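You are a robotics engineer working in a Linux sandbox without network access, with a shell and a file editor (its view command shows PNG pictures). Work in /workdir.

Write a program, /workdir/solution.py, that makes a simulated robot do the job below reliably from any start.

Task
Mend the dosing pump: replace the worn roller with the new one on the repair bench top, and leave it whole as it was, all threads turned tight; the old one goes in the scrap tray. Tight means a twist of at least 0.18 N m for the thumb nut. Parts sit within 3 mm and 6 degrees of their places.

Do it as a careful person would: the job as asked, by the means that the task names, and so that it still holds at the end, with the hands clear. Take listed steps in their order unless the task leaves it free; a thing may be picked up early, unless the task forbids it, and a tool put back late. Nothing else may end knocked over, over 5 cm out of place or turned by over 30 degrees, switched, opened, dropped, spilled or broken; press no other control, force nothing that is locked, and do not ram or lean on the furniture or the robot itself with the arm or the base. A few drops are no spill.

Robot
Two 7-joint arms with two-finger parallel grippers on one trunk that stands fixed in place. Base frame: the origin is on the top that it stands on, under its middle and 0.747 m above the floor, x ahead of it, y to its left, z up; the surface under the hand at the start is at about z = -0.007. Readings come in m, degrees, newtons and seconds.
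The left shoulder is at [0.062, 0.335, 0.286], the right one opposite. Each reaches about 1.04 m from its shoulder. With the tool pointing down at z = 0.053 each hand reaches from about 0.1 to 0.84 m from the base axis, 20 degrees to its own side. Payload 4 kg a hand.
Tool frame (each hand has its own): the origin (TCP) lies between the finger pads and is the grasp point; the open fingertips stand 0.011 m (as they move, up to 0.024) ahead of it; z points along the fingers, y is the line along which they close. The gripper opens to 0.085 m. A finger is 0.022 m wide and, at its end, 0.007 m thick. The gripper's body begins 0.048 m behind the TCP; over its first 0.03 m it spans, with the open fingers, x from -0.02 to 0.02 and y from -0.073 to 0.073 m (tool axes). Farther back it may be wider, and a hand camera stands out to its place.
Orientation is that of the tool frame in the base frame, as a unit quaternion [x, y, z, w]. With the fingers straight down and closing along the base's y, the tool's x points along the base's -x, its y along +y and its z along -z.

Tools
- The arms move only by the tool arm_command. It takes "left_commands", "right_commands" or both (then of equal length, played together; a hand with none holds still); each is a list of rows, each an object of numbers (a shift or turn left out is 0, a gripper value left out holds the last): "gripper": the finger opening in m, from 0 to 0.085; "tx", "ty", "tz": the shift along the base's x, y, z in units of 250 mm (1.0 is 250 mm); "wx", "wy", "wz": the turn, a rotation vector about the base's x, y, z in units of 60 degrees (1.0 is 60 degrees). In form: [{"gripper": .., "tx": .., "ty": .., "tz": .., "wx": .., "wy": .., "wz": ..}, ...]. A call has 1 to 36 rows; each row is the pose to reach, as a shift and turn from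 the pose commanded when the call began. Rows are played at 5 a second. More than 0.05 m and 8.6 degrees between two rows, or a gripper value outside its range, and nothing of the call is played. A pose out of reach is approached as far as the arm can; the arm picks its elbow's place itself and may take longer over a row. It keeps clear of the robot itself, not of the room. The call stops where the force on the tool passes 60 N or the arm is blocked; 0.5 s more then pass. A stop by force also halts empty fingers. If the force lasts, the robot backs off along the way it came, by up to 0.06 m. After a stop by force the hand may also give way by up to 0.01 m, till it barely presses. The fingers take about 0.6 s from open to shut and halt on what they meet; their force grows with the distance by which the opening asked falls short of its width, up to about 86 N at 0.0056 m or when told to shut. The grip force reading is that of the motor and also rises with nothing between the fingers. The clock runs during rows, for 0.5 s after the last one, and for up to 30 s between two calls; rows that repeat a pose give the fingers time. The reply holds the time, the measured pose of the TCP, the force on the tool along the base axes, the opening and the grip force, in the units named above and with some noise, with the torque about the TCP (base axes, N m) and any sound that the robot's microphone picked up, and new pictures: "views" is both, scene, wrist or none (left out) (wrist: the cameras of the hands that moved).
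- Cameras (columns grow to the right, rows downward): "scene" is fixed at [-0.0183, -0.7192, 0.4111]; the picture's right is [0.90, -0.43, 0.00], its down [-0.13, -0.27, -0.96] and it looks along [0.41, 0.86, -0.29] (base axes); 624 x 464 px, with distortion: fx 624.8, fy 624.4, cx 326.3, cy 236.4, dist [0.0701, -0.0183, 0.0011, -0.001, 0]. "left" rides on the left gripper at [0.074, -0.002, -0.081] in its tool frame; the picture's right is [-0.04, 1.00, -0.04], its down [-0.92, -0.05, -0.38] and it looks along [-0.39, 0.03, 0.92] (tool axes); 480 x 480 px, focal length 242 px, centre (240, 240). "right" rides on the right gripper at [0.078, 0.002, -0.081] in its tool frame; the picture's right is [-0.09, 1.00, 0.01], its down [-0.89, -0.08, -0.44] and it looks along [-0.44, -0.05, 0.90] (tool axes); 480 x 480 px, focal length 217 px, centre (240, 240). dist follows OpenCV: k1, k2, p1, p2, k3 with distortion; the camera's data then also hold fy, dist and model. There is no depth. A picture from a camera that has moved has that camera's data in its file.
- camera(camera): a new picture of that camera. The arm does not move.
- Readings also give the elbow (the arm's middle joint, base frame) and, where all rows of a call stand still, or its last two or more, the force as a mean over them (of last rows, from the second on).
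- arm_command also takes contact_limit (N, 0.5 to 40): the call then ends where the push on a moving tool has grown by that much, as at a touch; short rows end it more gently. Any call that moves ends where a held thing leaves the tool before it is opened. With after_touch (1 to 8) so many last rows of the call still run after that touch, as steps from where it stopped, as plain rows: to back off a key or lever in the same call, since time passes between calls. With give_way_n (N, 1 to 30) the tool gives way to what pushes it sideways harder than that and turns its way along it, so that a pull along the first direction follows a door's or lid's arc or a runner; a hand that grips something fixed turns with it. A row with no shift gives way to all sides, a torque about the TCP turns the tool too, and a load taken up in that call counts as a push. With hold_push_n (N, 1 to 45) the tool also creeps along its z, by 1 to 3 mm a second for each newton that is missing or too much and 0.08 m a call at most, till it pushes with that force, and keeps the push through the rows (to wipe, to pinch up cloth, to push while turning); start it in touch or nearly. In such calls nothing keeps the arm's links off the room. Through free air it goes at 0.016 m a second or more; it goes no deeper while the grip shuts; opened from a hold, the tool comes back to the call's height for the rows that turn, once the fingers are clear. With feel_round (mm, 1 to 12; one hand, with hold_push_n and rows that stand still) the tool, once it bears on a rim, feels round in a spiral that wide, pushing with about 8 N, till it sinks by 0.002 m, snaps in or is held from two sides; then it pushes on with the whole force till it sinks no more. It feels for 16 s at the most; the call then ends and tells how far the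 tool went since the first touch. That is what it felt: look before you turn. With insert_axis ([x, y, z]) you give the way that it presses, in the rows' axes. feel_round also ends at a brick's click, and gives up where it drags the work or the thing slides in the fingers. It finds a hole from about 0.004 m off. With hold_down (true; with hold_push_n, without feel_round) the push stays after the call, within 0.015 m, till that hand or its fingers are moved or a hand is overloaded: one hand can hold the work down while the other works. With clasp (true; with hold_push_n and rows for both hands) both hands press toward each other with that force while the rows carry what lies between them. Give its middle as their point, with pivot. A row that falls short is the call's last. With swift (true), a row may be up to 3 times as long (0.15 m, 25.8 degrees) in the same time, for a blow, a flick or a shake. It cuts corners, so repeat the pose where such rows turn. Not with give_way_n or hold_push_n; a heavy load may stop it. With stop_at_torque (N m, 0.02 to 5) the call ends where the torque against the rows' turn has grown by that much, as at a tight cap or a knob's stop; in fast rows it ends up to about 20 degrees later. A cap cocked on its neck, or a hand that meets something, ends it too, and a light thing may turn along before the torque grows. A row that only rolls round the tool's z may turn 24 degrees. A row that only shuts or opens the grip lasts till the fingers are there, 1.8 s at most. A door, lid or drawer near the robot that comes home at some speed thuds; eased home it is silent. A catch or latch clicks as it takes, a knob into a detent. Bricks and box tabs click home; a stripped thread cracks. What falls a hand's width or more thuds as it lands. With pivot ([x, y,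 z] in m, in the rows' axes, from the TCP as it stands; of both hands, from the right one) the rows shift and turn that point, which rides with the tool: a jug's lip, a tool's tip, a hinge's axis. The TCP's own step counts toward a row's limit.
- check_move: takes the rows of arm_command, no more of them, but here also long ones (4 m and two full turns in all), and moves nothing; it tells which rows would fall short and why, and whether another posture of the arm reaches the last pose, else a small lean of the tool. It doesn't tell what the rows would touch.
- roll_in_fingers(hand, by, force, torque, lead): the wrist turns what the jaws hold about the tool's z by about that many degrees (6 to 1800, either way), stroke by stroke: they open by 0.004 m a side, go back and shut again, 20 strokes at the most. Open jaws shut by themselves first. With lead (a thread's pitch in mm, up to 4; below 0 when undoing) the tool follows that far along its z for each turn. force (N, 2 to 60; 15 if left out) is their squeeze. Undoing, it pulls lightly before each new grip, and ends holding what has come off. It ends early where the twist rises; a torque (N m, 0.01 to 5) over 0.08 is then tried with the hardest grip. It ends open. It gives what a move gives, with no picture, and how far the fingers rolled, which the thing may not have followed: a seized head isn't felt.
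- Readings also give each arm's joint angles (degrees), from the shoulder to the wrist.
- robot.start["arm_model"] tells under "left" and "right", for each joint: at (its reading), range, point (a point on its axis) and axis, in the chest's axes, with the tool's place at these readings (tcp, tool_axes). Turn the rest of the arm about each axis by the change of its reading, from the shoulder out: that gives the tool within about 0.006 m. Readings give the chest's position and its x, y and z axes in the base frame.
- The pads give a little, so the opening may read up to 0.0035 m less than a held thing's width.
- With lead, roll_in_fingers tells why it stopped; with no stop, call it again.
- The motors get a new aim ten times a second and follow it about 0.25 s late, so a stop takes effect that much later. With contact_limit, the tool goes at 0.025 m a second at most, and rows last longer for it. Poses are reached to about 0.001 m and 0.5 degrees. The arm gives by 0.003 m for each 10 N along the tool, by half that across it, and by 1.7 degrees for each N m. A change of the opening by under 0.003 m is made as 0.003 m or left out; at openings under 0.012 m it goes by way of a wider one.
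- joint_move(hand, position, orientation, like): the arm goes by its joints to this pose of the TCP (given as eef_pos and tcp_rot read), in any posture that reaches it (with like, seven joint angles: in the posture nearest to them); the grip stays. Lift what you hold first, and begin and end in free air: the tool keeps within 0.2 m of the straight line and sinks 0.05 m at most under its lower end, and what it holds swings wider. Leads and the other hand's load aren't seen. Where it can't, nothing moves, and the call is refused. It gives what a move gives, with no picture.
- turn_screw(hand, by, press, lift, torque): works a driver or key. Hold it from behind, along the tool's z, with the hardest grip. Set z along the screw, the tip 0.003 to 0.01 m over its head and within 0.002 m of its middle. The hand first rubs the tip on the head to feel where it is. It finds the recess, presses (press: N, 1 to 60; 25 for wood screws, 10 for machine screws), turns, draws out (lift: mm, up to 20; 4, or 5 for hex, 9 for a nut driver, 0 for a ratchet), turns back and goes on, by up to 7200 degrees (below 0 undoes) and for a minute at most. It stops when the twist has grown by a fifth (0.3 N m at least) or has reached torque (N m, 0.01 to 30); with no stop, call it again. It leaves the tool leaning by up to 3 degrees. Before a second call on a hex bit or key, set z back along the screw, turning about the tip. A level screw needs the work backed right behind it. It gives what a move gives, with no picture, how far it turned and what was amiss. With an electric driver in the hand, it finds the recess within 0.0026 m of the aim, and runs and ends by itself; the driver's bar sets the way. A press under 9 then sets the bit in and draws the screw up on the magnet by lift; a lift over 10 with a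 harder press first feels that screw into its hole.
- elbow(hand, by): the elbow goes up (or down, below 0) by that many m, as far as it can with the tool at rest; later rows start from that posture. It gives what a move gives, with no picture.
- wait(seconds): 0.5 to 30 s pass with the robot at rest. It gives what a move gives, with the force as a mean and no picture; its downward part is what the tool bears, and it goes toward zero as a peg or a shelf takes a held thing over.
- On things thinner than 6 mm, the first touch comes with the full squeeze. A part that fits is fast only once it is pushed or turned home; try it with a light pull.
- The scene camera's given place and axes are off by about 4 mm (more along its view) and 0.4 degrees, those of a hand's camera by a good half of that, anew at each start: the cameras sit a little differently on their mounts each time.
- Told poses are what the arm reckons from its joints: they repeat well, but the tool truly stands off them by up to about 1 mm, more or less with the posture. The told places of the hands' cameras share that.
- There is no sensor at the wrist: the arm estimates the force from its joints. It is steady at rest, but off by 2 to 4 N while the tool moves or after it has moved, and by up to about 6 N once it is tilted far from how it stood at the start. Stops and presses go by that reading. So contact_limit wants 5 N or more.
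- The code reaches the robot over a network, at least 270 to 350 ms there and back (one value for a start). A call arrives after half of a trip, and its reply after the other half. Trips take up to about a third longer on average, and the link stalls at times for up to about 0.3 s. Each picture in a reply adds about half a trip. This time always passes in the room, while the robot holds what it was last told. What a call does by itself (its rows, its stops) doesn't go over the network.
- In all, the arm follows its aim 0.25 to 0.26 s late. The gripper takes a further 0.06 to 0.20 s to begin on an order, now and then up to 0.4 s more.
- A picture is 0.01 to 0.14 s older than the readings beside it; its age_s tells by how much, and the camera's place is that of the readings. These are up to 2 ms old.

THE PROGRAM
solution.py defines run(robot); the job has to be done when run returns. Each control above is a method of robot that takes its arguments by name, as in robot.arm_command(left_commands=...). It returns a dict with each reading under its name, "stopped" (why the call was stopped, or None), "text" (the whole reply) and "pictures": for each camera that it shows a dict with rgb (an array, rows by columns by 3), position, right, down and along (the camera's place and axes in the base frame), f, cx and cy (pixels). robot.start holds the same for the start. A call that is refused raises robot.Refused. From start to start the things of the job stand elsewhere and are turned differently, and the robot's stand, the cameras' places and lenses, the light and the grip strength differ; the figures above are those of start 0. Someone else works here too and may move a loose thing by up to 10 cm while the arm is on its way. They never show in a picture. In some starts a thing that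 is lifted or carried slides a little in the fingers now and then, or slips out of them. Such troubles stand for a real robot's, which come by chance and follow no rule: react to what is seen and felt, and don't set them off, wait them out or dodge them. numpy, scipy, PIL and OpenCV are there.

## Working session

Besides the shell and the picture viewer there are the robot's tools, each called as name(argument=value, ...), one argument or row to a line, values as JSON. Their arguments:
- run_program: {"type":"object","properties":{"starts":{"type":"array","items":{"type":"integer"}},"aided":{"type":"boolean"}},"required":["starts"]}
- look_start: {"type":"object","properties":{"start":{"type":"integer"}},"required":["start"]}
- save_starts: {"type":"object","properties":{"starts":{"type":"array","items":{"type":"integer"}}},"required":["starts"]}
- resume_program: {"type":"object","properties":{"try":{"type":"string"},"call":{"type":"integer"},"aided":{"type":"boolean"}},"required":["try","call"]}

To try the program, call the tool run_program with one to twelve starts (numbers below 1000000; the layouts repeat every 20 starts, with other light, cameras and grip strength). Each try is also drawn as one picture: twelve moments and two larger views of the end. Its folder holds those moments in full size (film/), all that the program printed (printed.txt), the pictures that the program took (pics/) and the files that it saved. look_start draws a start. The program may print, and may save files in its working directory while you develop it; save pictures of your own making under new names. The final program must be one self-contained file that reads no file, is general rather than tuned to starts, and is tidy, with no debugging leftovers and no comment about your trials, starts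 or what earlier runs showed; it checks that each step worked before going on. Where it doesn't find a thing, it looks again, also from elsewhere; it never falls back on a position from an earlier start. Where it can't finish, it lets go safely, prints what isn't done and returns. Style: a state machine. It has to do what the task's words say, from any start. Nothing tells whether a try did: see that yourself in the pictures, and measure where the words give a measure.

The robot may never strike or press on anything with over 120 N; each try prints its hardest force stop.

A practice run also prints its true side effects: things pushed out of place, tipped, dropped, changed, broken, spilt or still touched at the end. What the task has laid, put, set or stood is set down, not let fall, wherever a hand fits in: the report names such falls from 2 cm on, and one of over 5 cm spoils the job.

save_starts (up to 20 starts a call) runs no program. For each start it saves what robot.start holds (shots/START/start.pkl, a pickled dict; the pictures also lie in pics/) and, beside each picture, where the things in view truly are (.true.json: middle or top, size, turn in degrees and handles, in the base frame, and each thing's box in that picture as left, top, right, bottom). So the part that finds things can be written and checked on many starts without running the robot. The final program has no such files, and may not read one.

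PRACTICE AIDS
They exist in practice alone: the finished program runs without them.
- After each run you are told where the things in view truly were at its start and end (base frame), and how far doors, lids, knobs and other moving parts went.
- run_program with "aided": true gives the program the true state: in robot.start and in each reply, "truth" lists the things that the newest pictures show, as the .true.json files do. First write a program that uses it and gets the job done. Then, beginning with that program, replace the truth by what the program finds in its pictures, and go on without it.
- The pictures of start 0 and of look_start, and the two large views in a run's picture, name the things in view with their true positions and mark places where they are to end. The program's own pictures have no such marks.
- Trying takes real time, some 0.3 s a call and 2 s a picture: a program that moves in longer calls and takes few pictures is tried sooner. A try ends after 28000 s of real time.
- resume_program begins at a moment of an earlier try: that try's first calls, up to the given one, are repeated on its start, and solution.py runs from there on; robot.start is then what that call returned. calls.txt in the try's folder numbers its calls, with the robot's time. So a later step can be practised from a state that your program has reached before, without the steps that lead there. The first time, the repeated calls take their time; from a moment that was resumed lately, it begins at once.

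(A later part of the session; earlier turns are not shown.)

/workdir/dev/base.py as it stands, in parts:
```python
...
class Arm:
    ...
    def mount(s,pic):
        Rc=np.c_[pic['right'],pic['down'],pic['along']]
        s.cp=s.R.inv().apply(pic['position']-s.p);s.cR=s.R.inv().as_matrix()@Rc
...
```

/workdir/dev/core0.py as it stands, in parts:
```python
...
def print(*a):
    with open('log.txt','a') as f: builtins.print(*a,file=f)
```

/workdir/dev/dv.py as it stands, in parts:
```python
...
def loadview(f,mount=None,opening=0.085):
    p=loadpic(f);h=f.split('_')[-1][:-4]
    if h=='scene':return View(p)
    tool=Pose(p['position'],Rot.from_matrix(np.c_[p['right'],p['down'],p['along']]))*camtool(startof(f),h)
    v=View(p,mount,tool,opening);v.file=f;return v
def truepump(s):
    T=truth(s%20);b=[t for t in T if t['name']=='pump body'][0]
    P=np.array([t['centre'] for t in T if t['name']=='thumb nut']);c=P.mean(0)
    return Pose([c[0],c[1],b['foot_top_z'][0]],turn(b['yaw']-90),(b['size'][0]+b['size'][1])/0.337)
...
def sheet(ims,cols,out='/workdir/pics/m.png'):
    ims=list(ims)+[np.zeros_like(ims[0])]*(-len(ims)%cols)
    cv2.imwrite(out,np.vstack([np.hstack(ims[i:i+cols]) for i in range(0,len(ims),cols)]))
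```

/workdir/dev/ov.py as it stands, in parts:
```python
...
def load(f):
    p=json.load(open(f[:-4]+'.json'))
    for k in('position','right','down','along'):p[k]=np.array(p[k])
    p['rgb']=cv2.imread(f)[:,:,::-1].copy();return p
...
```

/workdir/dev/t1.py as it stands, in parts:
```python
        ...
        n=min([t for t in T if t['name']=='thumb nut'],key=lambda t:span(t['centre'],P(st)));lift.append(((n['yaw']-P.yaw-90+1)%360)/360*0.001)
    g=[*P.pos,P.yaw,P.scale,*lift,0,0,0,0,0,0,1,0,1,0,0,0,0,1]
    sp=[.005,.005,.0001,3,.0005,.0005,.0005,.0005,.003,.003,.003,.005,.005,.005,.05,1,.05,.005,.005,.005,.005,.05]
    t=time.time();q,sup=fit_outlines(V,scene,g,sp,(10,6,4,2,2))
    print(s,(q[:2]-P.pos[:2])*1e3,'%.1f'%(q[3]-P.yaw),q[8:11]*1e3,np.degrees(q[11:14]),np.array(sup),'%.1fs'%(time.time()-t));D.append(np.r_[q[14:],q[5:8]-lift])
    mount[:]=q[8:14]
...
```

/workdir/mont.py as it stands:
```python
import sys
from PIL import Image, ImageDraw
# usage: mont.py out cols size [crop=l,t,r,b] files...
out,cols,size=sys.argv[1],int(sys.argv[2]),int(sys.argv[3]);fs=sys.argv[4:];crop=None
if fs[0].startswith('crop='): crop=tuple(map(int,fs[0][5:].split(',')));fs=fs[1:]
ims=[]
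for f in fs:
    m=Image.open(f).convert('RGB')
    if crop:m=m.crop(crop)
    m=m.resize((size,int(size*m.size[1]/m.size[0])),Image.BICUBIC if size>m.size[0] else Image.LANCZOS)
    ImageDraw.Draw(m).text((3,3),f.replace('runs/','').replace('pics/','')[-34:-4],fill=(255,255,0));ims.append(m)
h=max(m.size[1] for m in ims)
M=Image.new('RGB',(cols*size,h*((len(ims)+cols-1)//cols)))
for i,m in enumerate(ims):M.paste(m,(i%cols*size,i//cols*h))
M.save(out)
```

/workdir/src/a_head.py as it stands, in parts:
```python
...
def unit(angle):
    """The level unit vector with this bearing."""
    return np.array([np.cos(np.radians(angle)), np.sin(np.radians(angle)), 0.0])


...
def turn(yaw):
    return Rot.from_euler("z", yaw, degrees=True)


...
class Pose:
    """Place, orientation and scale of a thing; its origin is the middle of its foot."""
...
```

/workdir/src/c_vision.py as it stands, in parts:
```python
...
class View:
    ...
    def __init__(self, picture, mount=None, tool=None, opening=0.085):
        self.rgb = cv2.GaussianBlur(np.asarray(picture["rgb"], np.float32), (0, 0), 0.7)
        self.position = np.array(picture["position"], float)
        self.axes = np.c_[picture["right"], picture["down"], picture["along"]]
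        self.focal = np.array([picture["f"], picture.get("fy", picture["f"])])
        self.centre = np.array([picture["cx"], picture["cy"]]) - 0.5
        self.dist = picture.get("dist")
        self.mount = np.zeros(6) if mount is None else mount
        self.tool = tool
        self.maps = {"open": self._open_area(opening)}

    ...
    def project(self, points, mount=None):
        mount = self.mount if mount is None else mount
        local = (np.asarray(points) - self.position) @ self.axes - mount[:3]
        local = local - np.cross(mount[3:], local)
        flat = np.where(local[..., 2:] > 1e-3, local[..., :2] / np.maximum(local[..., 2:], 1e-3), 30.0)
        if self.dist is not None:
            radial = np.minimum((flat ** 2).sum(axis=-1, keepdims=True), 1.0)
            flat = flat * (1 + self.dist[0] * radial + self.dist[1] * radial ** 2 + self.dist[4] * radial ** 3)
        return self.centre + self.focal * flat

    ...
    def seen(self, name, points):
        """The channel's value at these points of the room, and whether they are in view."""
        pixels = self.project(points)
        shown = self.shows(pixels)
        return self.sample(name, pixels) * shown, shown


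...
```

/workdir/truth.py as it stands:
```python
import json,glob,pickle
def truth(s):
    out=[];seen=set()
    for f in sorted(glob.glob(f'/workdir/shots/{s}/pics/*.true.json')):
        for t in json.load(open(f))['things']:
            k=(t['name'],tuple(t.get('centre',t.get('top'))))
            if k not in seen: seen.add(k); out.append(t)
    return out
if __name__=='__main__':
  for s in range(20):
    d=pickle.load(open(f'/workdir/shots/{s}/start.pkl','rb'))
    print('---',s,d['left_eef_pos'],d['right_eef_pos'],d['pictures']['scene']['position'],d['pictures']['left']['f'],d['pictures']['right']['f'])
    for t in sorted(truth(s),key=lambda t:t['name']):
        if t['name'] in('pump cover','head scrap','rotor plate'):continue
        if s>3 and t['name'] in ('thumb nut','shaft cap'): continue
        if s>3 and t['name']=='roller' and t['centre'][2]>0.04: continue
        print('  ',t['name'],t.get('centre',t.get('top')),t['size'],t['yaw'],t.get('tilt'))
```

```bash
cd /workdir && python3 - <<'E'
s=open('src/c_vision.py').read()
s=s.replace("self.mount = np.zeros(6) if mount is None else mount","self.mount = np.zeros(7) if mount is None else mount")
s=s.replace("np.cross(mount[3:], local)","np.cross(mount[3:6], local)")
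s=s.replace("return self.centre + self.focal * flat","return self.centre + self.focal * (1 + mount[6]) * flat")
open('src/c_vision.py','w').write(s)
s=open('dev/t1.py').read()
s=s.replace("[9:13]","[6:13]").replace("np.zeros(6)","np.zeros(7)").replace("q[14:]","q[15:]").replace("q[8:14]","q[8:15]").replace("*lift,0,0,0,0,0,0,1","*lift,0,0,0,0,0,0,0,1").replace(".005,.005,.005,.05,1,",".005,.005,.005,.05,.05,1,").replace("np.degrees(q[11:14]),","np.degrees(q[11:14]),'f%.3f'%q[14],V[0].focal[0],").replace("(1,3)","(12,13)").replace("V[:3]","V[2:5]")
open('dev/t1.py','w').write(s)
E
cd dev && python3 t1.py
```

```text
1 [0.31 1.26] -0.6 [ 0.72  2.24 -2.21] [ 0.36 -0.05  0.15] f-0.000 207.9 [0.91 0.91 0.9  0.98 0.97 0.99] 1.0s
10 [-0.63 -0.16] -0.2 [-2.22  0.91  0.82] [-0.08  0.26 -0.15] f0.003 221.0 [0.89 0.92 0.9  0.98 1.   0.97] 1.0s
11 [-0.37  0.03] -0.4 [1.09 1.21 0.87] [ 0.07 -0.04 -0.14] f-0.003 233.2 [0.89 0.91 0.89 0.97 0.98 0.97] 1.1s
12 [-0.59  0.72] 0.5 [ 0.33 -3.16 10.79] [-0.07 -0.16 -0.08] f-0.002 214.1 [0.91 0.88 0.9  0.93 0.98 0.99] 0.9s
13 [-0.25 -0.22] -0.1 [-2.12 -3.08 -7.23] [ 0.08  0.08 -0.33] f-0.003 204.3 [0.93 0.89 0.89 0.97 0.98 0.99] 1.0s
2 [-0.18 -0.18] 0.1 [ 0.37 -0.14  1.69] [-0.08  0.04 -0.08] f0.001 217.4 [0.88 0.91 0.9  1.   1.   0.95] 1.0s
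3 [ 0.76 -0.42] 0.5 [0.45 1.04 2.49] [ 0.03 -0.06 -0.42] f-0.005 221.0 [0.91 0.9  0.89 0.94 1.   0.98] 1.0s
7 [-0.39 -0.11] -0.5 [ 0.86  0.83 -1.78] [-0.04 -0.16  0.14] f-0.006 203.3 [0.93 0.92 0.9  0.99 0.99 0.98] 1.0s
8 [-0.45 -0.24] -0.1 [-1.22 -2.18  2.  ] [0.02 0.05 0.07] f0.001 241.8 [0.89 0.91 0.9  1.   0.96 0.99] 0.9s
9 [-0.24  0.55] -0.2 [-2.97  1.61 -0.07] [ 0.08  0.18 -0.06] f-0.006 231.3 [0.92 0.89 0.87 0.98 0.99 0.97] 1.0s
[ 0.9886  0.      0.9965 -0.0052  0.0025 -0.0009 -0.001   1.018   0.     -0.0002 -0.0003] 
 [0.0098 0.     0.0031 0.0004 0.0001 0.0004 0.0004 0.005  0.0002 0.0003 0.0004]
```

View /workdir/pics/m.png

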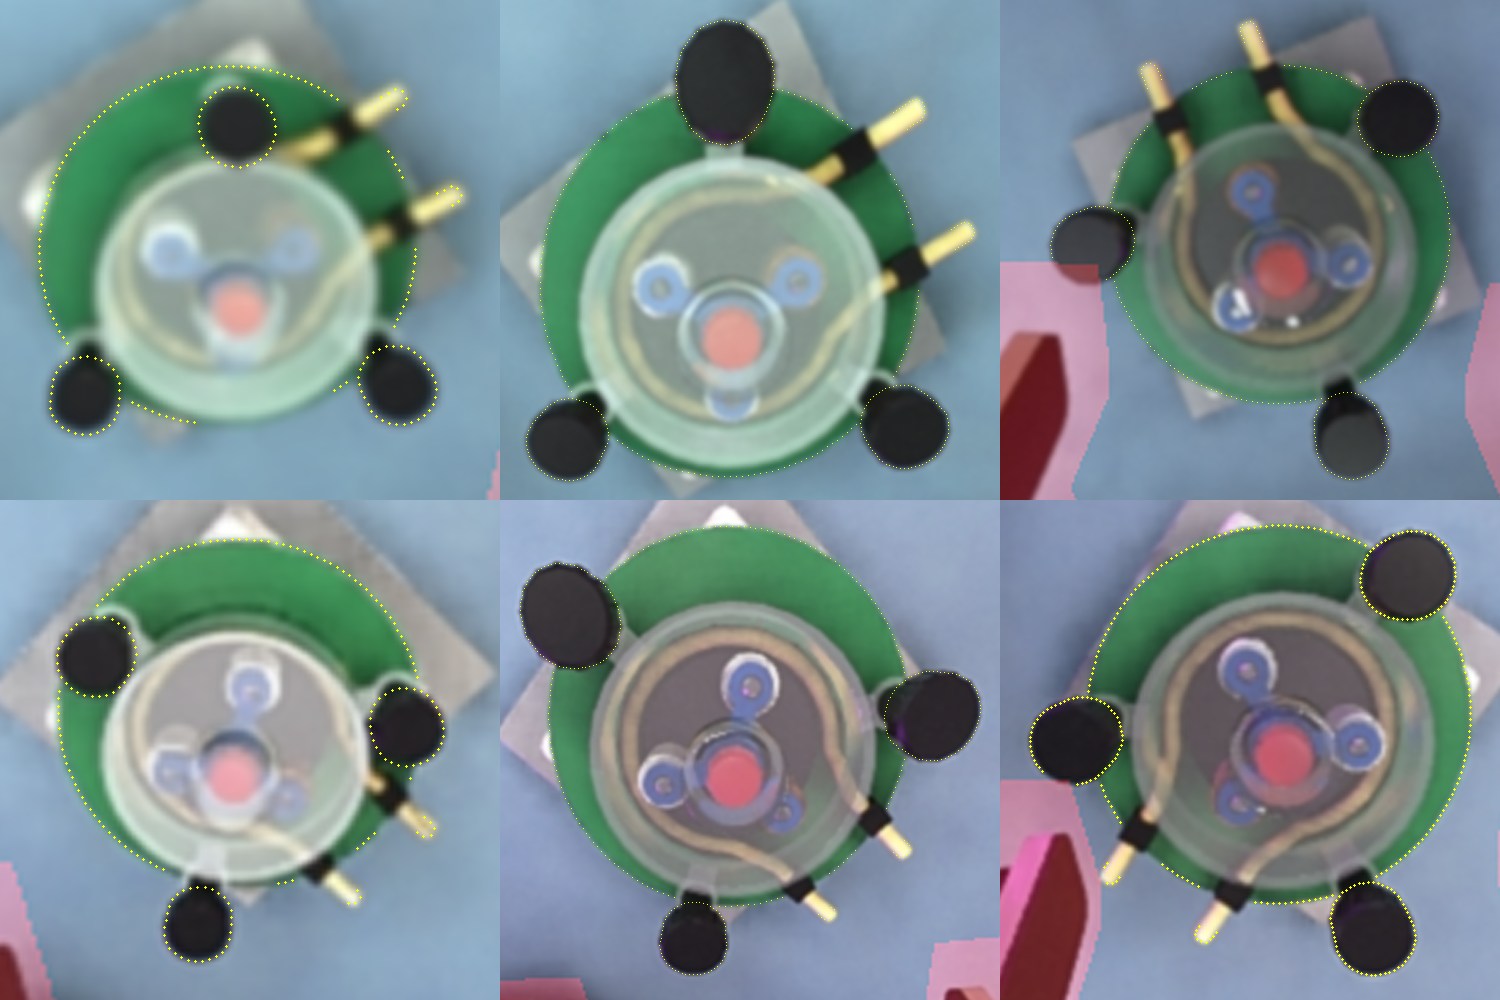

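```bash
cd /workdir && python3 - <<'E'
s=open('src/c_vision.py').read()
s=s.replace("np.zeros(7) if","np.zeros(6) if").replace("mount[3:6]","mount[3:]").replace(" * (1 + mount[6])","")
open('src/c_vision.py','w').write(s)
E
F=""; for s in 3 10 13; do F="$F $(ls runs/010_start$s/pics/*.png | sed -n '4p;5p;7,9p')"; done; python3 mont.py pics/m.png 5 380 $F
```

```text
(no output)
```

View /workdir/pics/m.png

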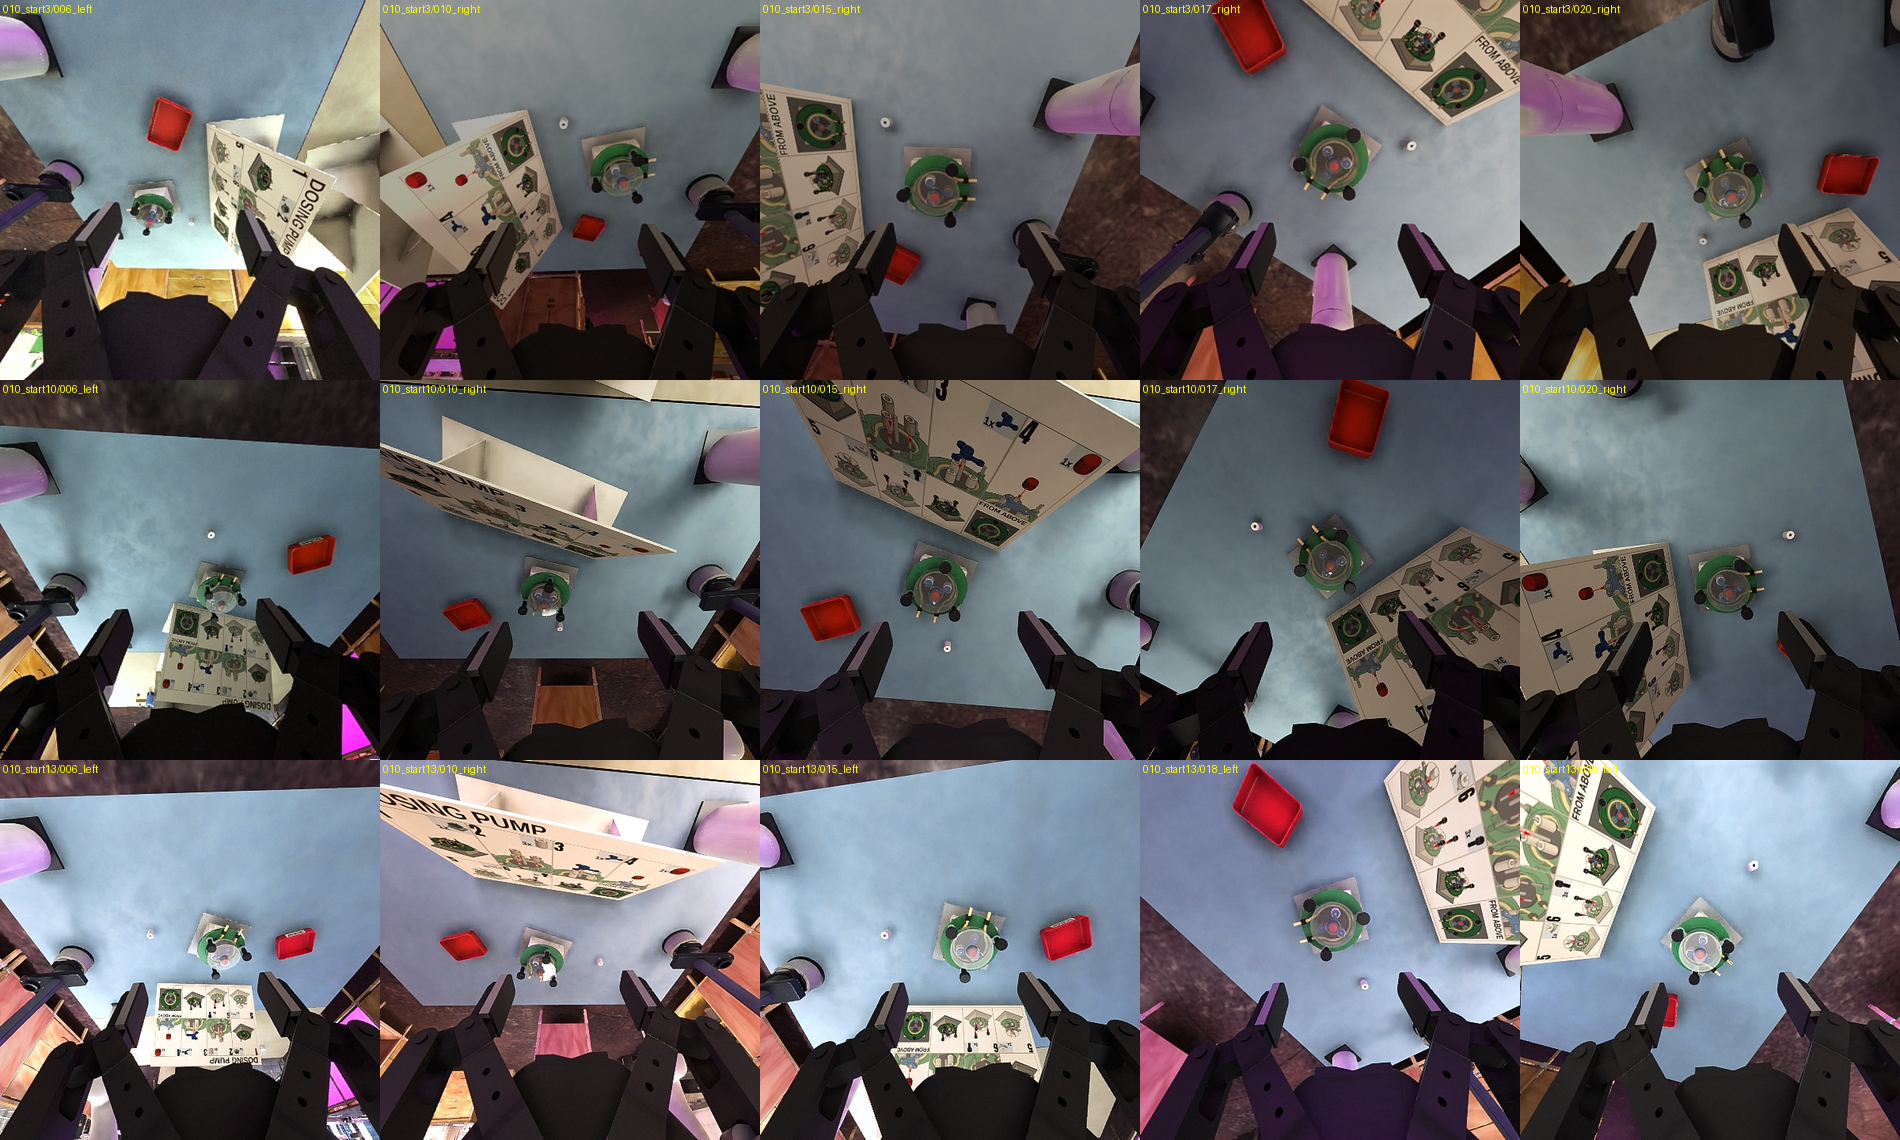

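```bash
cd /workdir && cat lg.sh; ls runs/008_start6; for r in 008_start0 008_start6; do f=runs/$r/log.txt; [ -f $f ] || f=runs/$r/printed.txt; echo == $r; grep -E " (lift|pull) " $f | sed -E 's/ q \[[^]]*\]//; s/ t=[0-9./]*//; s/h-?[0-9.]+ p-?[0-9.]+ r-?[0-9.]+//' | awk '/pull/{n++; next} {print}' | sed -n '5,8p' | cut -c1-170; grep -c " pull " $f; grep -E " (insert|feel|push) |^\[" $f | sed -E 's/ q \[[^]]*\]//; s/h-?[0-9.]+ p-?[0-9.]+ r-?[0-9.]+//' | cut -c1-170; done
```

```text
#!/bin/bash
sed -E "s/ q \[[^]]*\]//; s/'?stops so far[^']*'?,? ?//; s/: the force on the tool changed by as much as was asked.*/ TOUCH/; s/ \((right|left) hand\)//; s/\[\]$//; s/, /,/g" | cut -c1-${1:-170}
calls.txt
film
film.png
log.txt
pics
printed.txt
solution.py
== 008_start0
r lift [288.5, -125.7, 128.9]  w16.8 gf65 F [-0.1, -2.7, -8.9] Tz -0.03  ['stops so far: 1, the hardest at 60 N']
r lift [288.5, -125.7, 128.9]  w16.8 gf64 F [0.5, -2.2, -22.5] Tz -0.03  ['stops so far: 1, the hardest at 60 N']
r lift [288.3, -125.7, 128.9]  w16.8 gf65 F [0.5, -0.3, -33.7] Tz -0.05  ['stops so far: 1, the hardest at 60 N']
r lift [288.3, -125.4, 144.3]  w16.8 gf65 F [0.9, 0.4, 2.4] Tz -0.11  ['heard: pop', 'stops so far: 1, the hardest at 60 N']
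12
r insert t=698.7/911 [264.1, -128.3, 94.2]  w19.2 gf32 F [-1.1, -0.2, 3.4] Tz -0.01 stopped in row 19 (right hand): the force on the tool changed by as much as was asked;
r push t=702.1/916 [264.1, -128.3, 94.1]  w19.2 gf32 F [-1.8, -1.3, 9.7] Tz 0.01  ['stops so far: 1, the hardest at 60 N']
[ 0.0003  0.0002 -0.0028]
r insert t=740.4/938 [291.2, -125.4, 106.9]  w12.8 gf0 F [-1.0, 1.0, 7.4] Tz 0.0  ['stops so far: 1, the hardest at 60 N']
r push t=743.8/944 [290.7, -125.4, 102.3]  w12.4 gf0 F [-1.5, -0.6, 9.6] Tz -0.09  ['stops so far: 1, the hardest at 60 N']
[ 0.0013  0.0005 -0.014 ]
r insert t=767.6/962 [288.6, -126.1, 130.3]  w16.8 gf69 F [-0.2, 0.7, 3.3] Tz 0.01 stopped in row 13 (right hand): the force on the tool changed by as much as was asked; 
r push t=771.0/966 [288.2, -125.9, 129.1]  w16.8 gf69 F [-3.5, -6.2, 40.3] Tz -0.02  ['heard: snap', 'stops so far: 1, the hardest at 60 N']
[-0.0004 -0.0002  0.0002]
r insert t=793.6/982 [289.6, -124.9, 148.1]  w33.2 gf86 F [0.1, 0.7, 3.0] Tz 0.01 stopped in row 7 (right hand): the force on the tool changed by as much as was asked; th
r feel t=811.4/1010 [286.3, -124.6, 147.7]  w33.2 gf86 F [0.1, -0.4, 10.0] Tz 0.1  ['the right tool went since the first touch: [-0.0033, 0.0, -0.0002]', 'stops so far: 1
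r push t=814.8/1016 [286.0, -123.6, 147.6]  w33.2 gf86 F [-2.8, -0.3, 13.6] Tz -0.13  ['stops so far: 1, the hardest at 60 N']
[-0.0033  0.002   0.0178]
r insert t=834.0/1032 [351.9, -119.3, 152.5]  w24.4 gf24 F [-1.1, -0.1, 4.2] Tz -0.07 stopped in row 5 (right hand): the force on the tool changed by as much as was asked
== 008_start6
l lift [533.9, 11.3, 142.1]  w18.0 gf34 F [1.6, -1.3, -7.1] Tz 0.09  
l lift [534.1, 11.8, 148.9]  w18.0 gf34 F [1.0, 0.5, 2.2] Tz 0.06  ['heard: pop']
l lift [535.1, 11.9, 153.6]  w18.0 gf33 F [0.9, -0.1, 0.2] Tz 0.01  
l lift [534.6, 11.6, 157.8]  w18.0 gf34 F [-0.2, -0.2, 0.7] Tz -0.07  
15
l insert t=762.2/1024 [530.7, 38.6, 139.1]  w20.8 gf22 F [0.3, -0.2, 1.4] Tz 0.01 stopped in row 6 (left hand): the force on the tool changed by as much as was asked; the
l feel t=782.1/1062 [527.7, 35.9, 102.1]  w20.8 gf21 F [2.5, 1.4, 10.8] Tz -0.07  ['the left tool went since the first touch: [-0.0029, -0.003, -0.004]']
l push t=785.7/1069 [527.7, 35.8, 102.1]  w20.8 gf21 F [3.5, 1.1, 8.7] Tz -0.1  
[-0.0027 -0.0037 -0.0039]
l insert t=821.9/1095 [534.9, 12.2, 155.3]  w22.3 gf56 F [-0.3, -0.8, 1.0] Tz -0.04 stopped in row 6 (left hand): the force on the tool changed by as much as was asked; t
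l feel t=828.1/1107 [533.2, 7.1, 127.2]  w22.3 gf56 F [-0.7, 1.4, 2.5] Tz -0.14 stopped in row 10 (left hand): it sank and bears again, or is held from two sides; the com
l push t=831.5/1120 [533.5, 6.8, 127.1]  w22.3 gf56 F [-2.8, 3.5, 10.0] Tz -0.13  
[-0.0011 -0.0046 -0.0007]
l insert t=854.7/1140 [534.4, 11.1, 152.4]  w18.0 gf34 F [-0.2, 0.6, 1.4] Tz 0.05 stopped in row 9 (left hand): the force on the tool changed by as much as was asked; the
l feel t=859.5/1149 [532.6, 8.3, 143.1]  w18.0 gf34 F [1.1, -0.7, 0.9] Tz -0.32 stopped in row 10 (left hand): it sank and bears again, or is held from two sides; the com
l push t=862.8/1161 [532.8, 7.1, 135.0]  w18.0 gf35 F [-10.4, 4.8, 39.5] Tz -0.15  
[-0.0011 -0.0043 -0.0071]
l insert t=884.0/1183 [535.5, 11.4, 162.8]  w36.3 gf57 F [0.4, 1.2, 1.0] Tz 0.08 stopped in row 8 (left hand): the force on the tool changed by as much as was asked; the 
l feel t=890.2/1199 [533.6, 8.7, 142.1]  w36.3 gf57 F [0.0, 0.3, 1.7] Tz -0.06 stopped in row 10 (left hand): it sank and bears again, or is held from two sides; the comm
l push t=893.7/1209 [533.4, 8.1, 142.0]  w36.3 gf57 F [-3.0, 2.1, 9.2] Tz 0.0  
[-0.0015 -0.0037  0.0003]
l insert t=915.3/1226 [543.2, -54.1, 155.3]  w26.4 gf20 F [1.4, 0.9, 3.2] Tz 0.03 stopped in row 8 (left hand): the force on the tool changed by as much as was asked; the
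```

```bash
cd /workdir && grep -E "TRUE (pump cover|shaft cap|rotor plate|roller)" runs/008_start0/log.txt | awk '!s[$0]++' | cut -c1-110 | grep -E "0\.0[0-2][0-9]?\]|-0\.0\]| 0\.0\]" ; grep -E "TRUE (pump cover|shaft cap|rotor plate)" runs/008_start6/log.txt | awk '!s[$0]++' | cut -c1-110| grep -E "0\.0[0-2][0-9]?\]"; cat > dev/t2.py <<'E'
from dv import *
def crop(v,p,r,size=380):
    c=v.project(np.array(p));half=r*v.focal[0]/np.linalg.norm(p-v.position);S=size/2/half;M=np.array([[S,0,size/2-S*c[0]],[0,S,size/2-S*c[1]]])
    return np.ascontiguousarray(cv2.warpAffine(v.rgb,M,(size,size),flags=cv2.INTER_CUBIC).clip(0,255).astype(np.uint8)[:,:,::-1])
ims=[]
for s,h,L in ((0,'right',[(289,(.36,-.42),.09),(291,(.36,-.42),.09),(324,(.47,-.38),.025),(359,(.25,-.34),.06),(389,(.412,-.19),.03)]),(6,'left',[(310,(.38,.17),.1),(313,(.38,.17),.1),(345,(.47,.25),.025),(380,(.55,.25),.05),(410,None,.03)])):
    for n,p,r in L:
        if p is None:p=[t for t in truth(s) if t['name']=='roller' and t['centre'][2]<.04][0]['centre'][:2]
        ims.append(crop(loadview(f'/workdir/runs/008_start{s}/pics/{n:03d}_{h}.png'),np.array([*p,0.01]),r))
sheet(ims,5)
E
cd dev; python3 t2.py
```

```text
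   TRUE pump cover [([0.367, -0.429, 0.02], -142.0, 0)]
   TRUE shaft cap [([0.471, -0.378, 0.0], -133.0, 0)]
   TRUE rotor plate [([0.244, -0.334, 0.001], -128.0, 0)]
   TRUE roller [([0.412, -0.19, 0.006], -104.0, 0), ([0.304, -0.147, 0.071], -84.0, 0), ([0.299, -0.103, 0.071
   TRUE pump cover [([0.384, 0.159, 0.025], -164.0, 0)]
   TRUE shaft cap [([0.471, 0.249, 0.004], -150.0, 0)]
   TRUE rotor plate [([0.548, 0.256, 0.005], -147.0, 0)]
   TRUE rotor plate [([0.546, 0.256, 0.005], -147.0, 0)]
   TRUE rotor plate [([0.547, 0.257, 0.005], -147.0, 0)]
   TRUE shaft cap [([0.47, 0.249, 0.004], -150.0, 0)]
   TRUE pump cover [([0.384, 0.158, 0.025], -164.0, 0)]
```

View /workdir/pics/m.png

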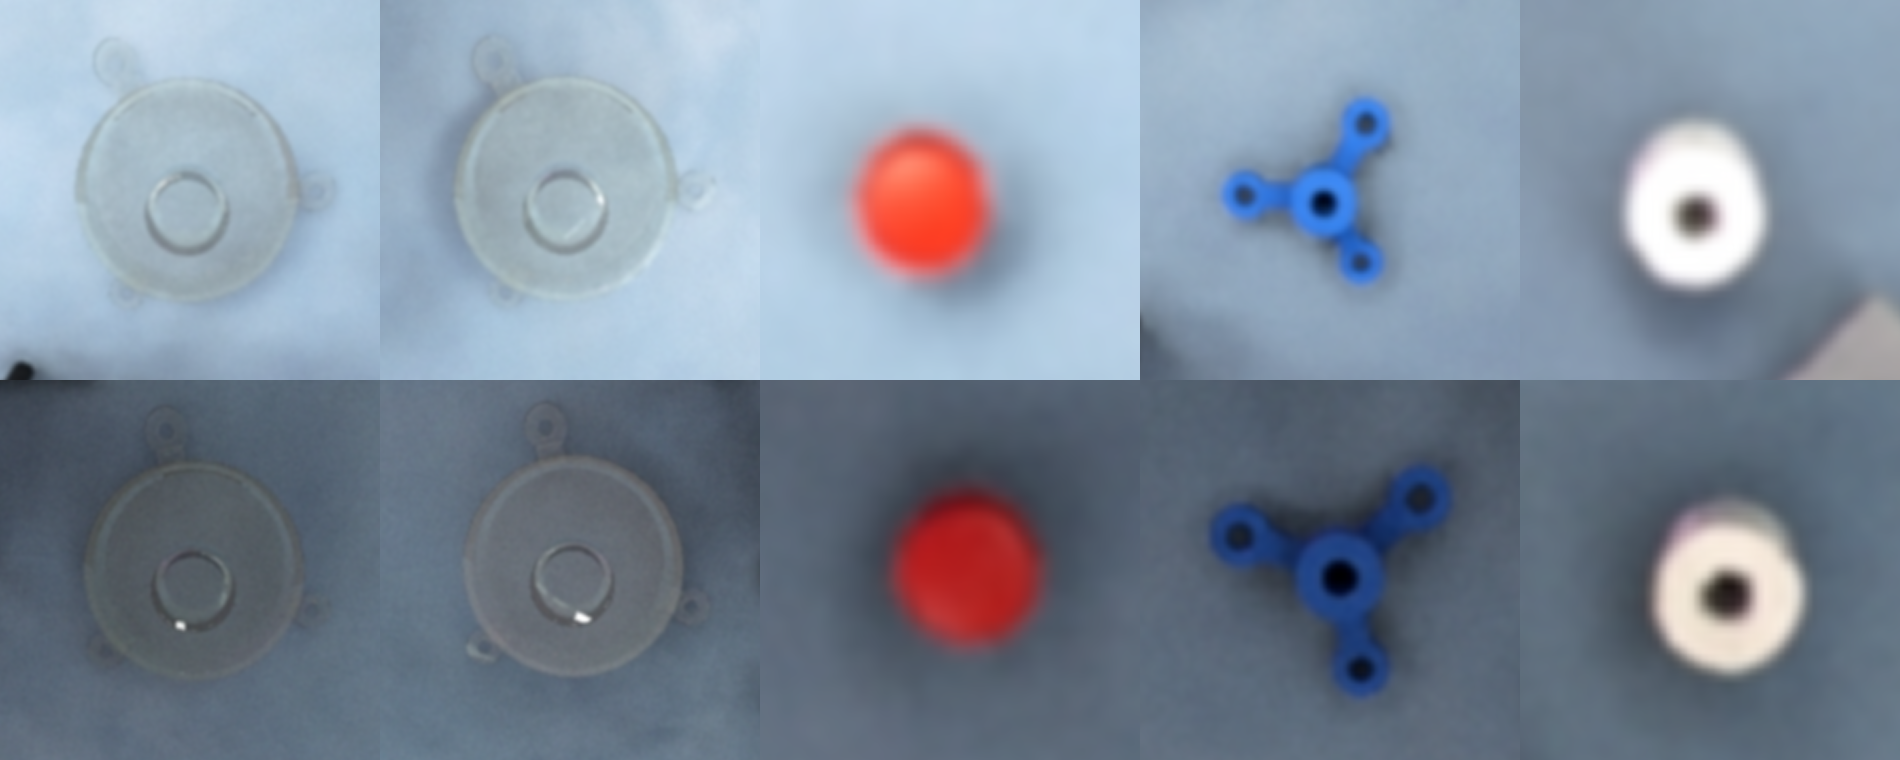

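```bash
cd /workdir && cat > dev/t3.py <<'E'
from dv import *
ims=[]
def things(s):
    T=[];seen=set()
    for k in (s,s+20,s+1000,s+50000):
        for t in truth(k):
            key=(t['name'],tuple(np.round(t.get('centre',t.get('top'))[:2],2)))
            if key not in seen: seen.add(key);T.append(t)
    return T
for s in range(20):
    im=np.full((330,380,3),255,np.uint8);px=lambda p:(int(190-p[1]*300),int(300-p[0]*300))
    for sd in(1,-1):
        cv2.circle(im,px((.06,.33*sd)),15,(150,150,150),-1)
        for r in(.3,.68):cv2.circle(im,px((.06,.33*sd)),int(r*300),(210,210,210),1)
    cv2.circle(im,px((0,0)),15,(0,0,0),-1)
    for t in things(s):
        c=np.array(t.get('centre',[0,0,0]))
        if t['name']=='pump body':cv2.circle(im,px(c),22,(0,150,0),-1);cv2.line(im,px(c),px(c+.1*unit(t['yaw']-90)),(0,150,200),2)
        if t['name']=='roller' and c[2]<.04:cv2.circle(im,px(c),4,(255,0,0),-1)
        if t['name'] in('leaflet','scrap tray'):
            P=Pose(c,turn(t['yaw']))(np.array([[1,1,0],[1,-1,0],[-1,-1,0],[-1,1,0]])*np.array(t['size'])/2)
            cv2.polylines(im,[np.array([px(p) for p in P])],True,(0,0,255) if t['name']!='leaflet' else (0,0,0),1)
            if t['name']=='leaflet':cv2.line(im,px(P[1]),px(P[2]),(0,0,0),3)
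    cv2.putText(im,str(s),(3,20),0,.7,(0,0,0),2);cv2.rectangle(im,(0,0),(379,329),(0,0,0));ims.append(im)
sheet(ims,5)
E
cd dev; python3 t3.py
```

```text
(no output)
```

View /workdir/pics/m.png

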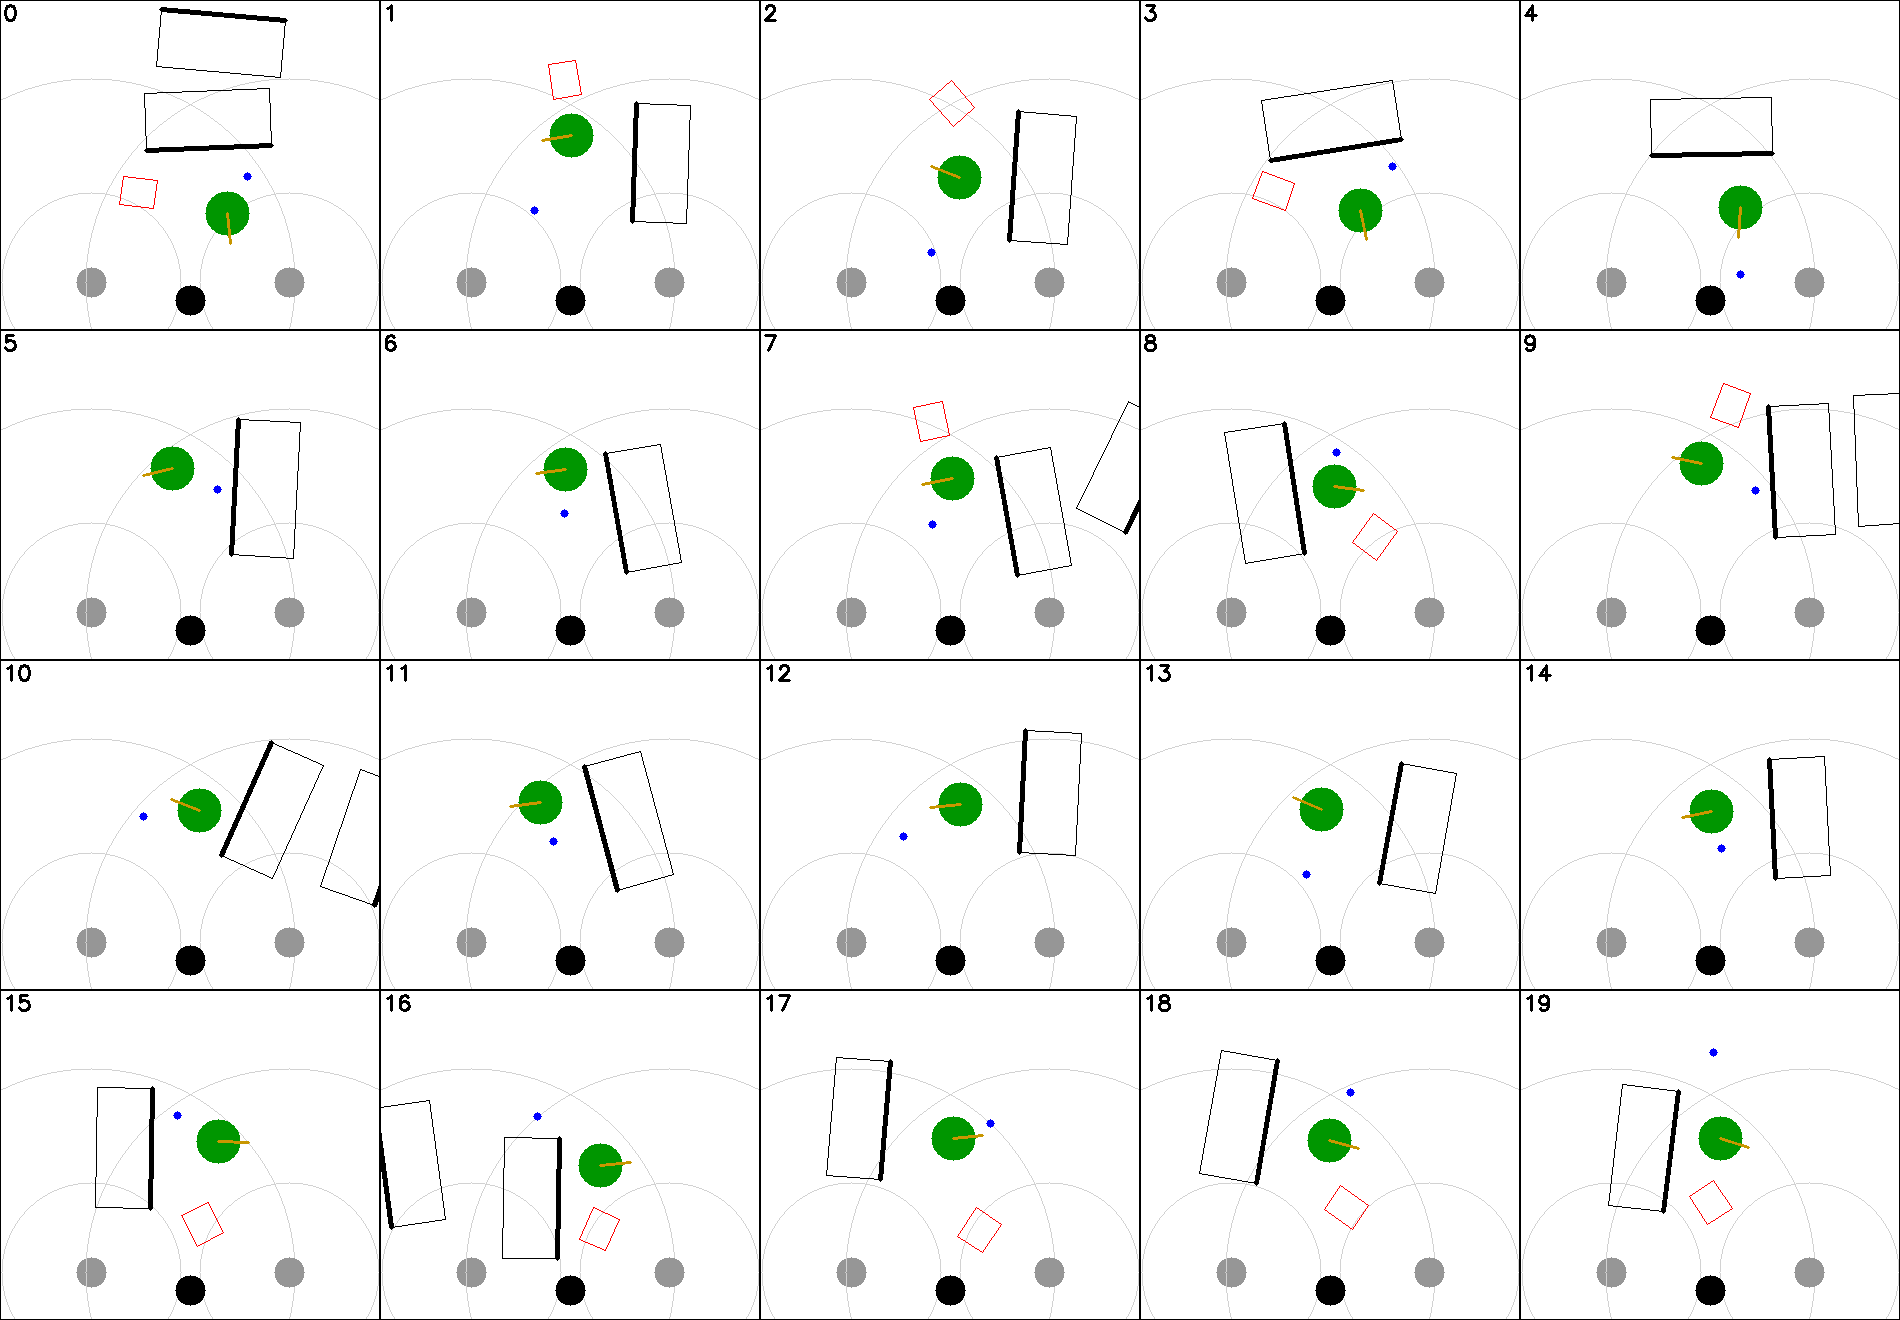

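```bash
cd /workdir && cat >> dev/dv.py <<'E'
def crop(v,p,r,size=380):
    p=np.array(p);c=v.project(p);half=r*v.focal[0]/np.linalg.norm(p-v.position);S=size/2/half;M=np.array([[S,0,size/2-S*c[0]],[0,S,size/2-S*c[1]]])
    return np.ascontiguousarray(cv2.warpAffine(v.rgb,M,(size,size),flags=cv2.INTER_CUBIC).clip(0,255).astype(np.uint8)[:,:,::-1])
def pic(run,n,mount=None,opening=0.085): return loadview(glob.glob(f'/workdir/runs/{run}/pics/{n:03d}_*.png')[0],mount,opening)
def things(s):
    T=[];seen=set();s%=20
    for k in (s,s+20,s+1000,s+50000):
        for t in truth(k):
            key=(t['name'],tuple(np.round(t.get('centre',t.get('top'))[:2],2)))
            if key not in seen: seen.add(key);T.append(t)
    return T
E
cat > dev/t2.py <<'E'
from dv import *
ims=[crop(pic('008_start0',n),truepump(0)((0,0,.06)),.11,560) for n in (366,371,332)]+[crop(pic('008_start6',n),truepump(6)((0,0,.06)),.12,560) for n in (318,391)]
best=max(range(20),key=lambda s:max([t['box'][2]-t['box'][0] for t in json.load(open(f'/workdir/shots/{s}/pics/000_scene.true.json'))['things'] if t['name']=='pump body' and 'box' in t]+[0]))
ims.append(crop(loadview(f'/workdir/shots/{best}/pics/000_scene.png'),truepump(best)((0,0,.06)),.12,560));print(best)
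sheet(ims,3)
E
cd dev; ls ../runs/008_start6/pics | grep png | tr '\n' ' ' | sed 's/_left.png//g'; python3 t2.py
```

```text
000 000_right.png 000_scene.png 005 008_right.png 011 013 016 022 098 102 107 111 118 177 181 186 190 196 265 269 274 278 281 283 285 291 297 299 303 307 310 313 316 318 320 325 332 334 338 342 345 347 350 353 355 360 366 368 372 376 380 382 385 387 389 391 396 400 406 410 412 417 419 424 426 428 432 434 437 439 444 449 451 453 457 463 468 470 472 476 481 486 489 491 495 500 505 507 514 520 526 532 539 545 551 0
```

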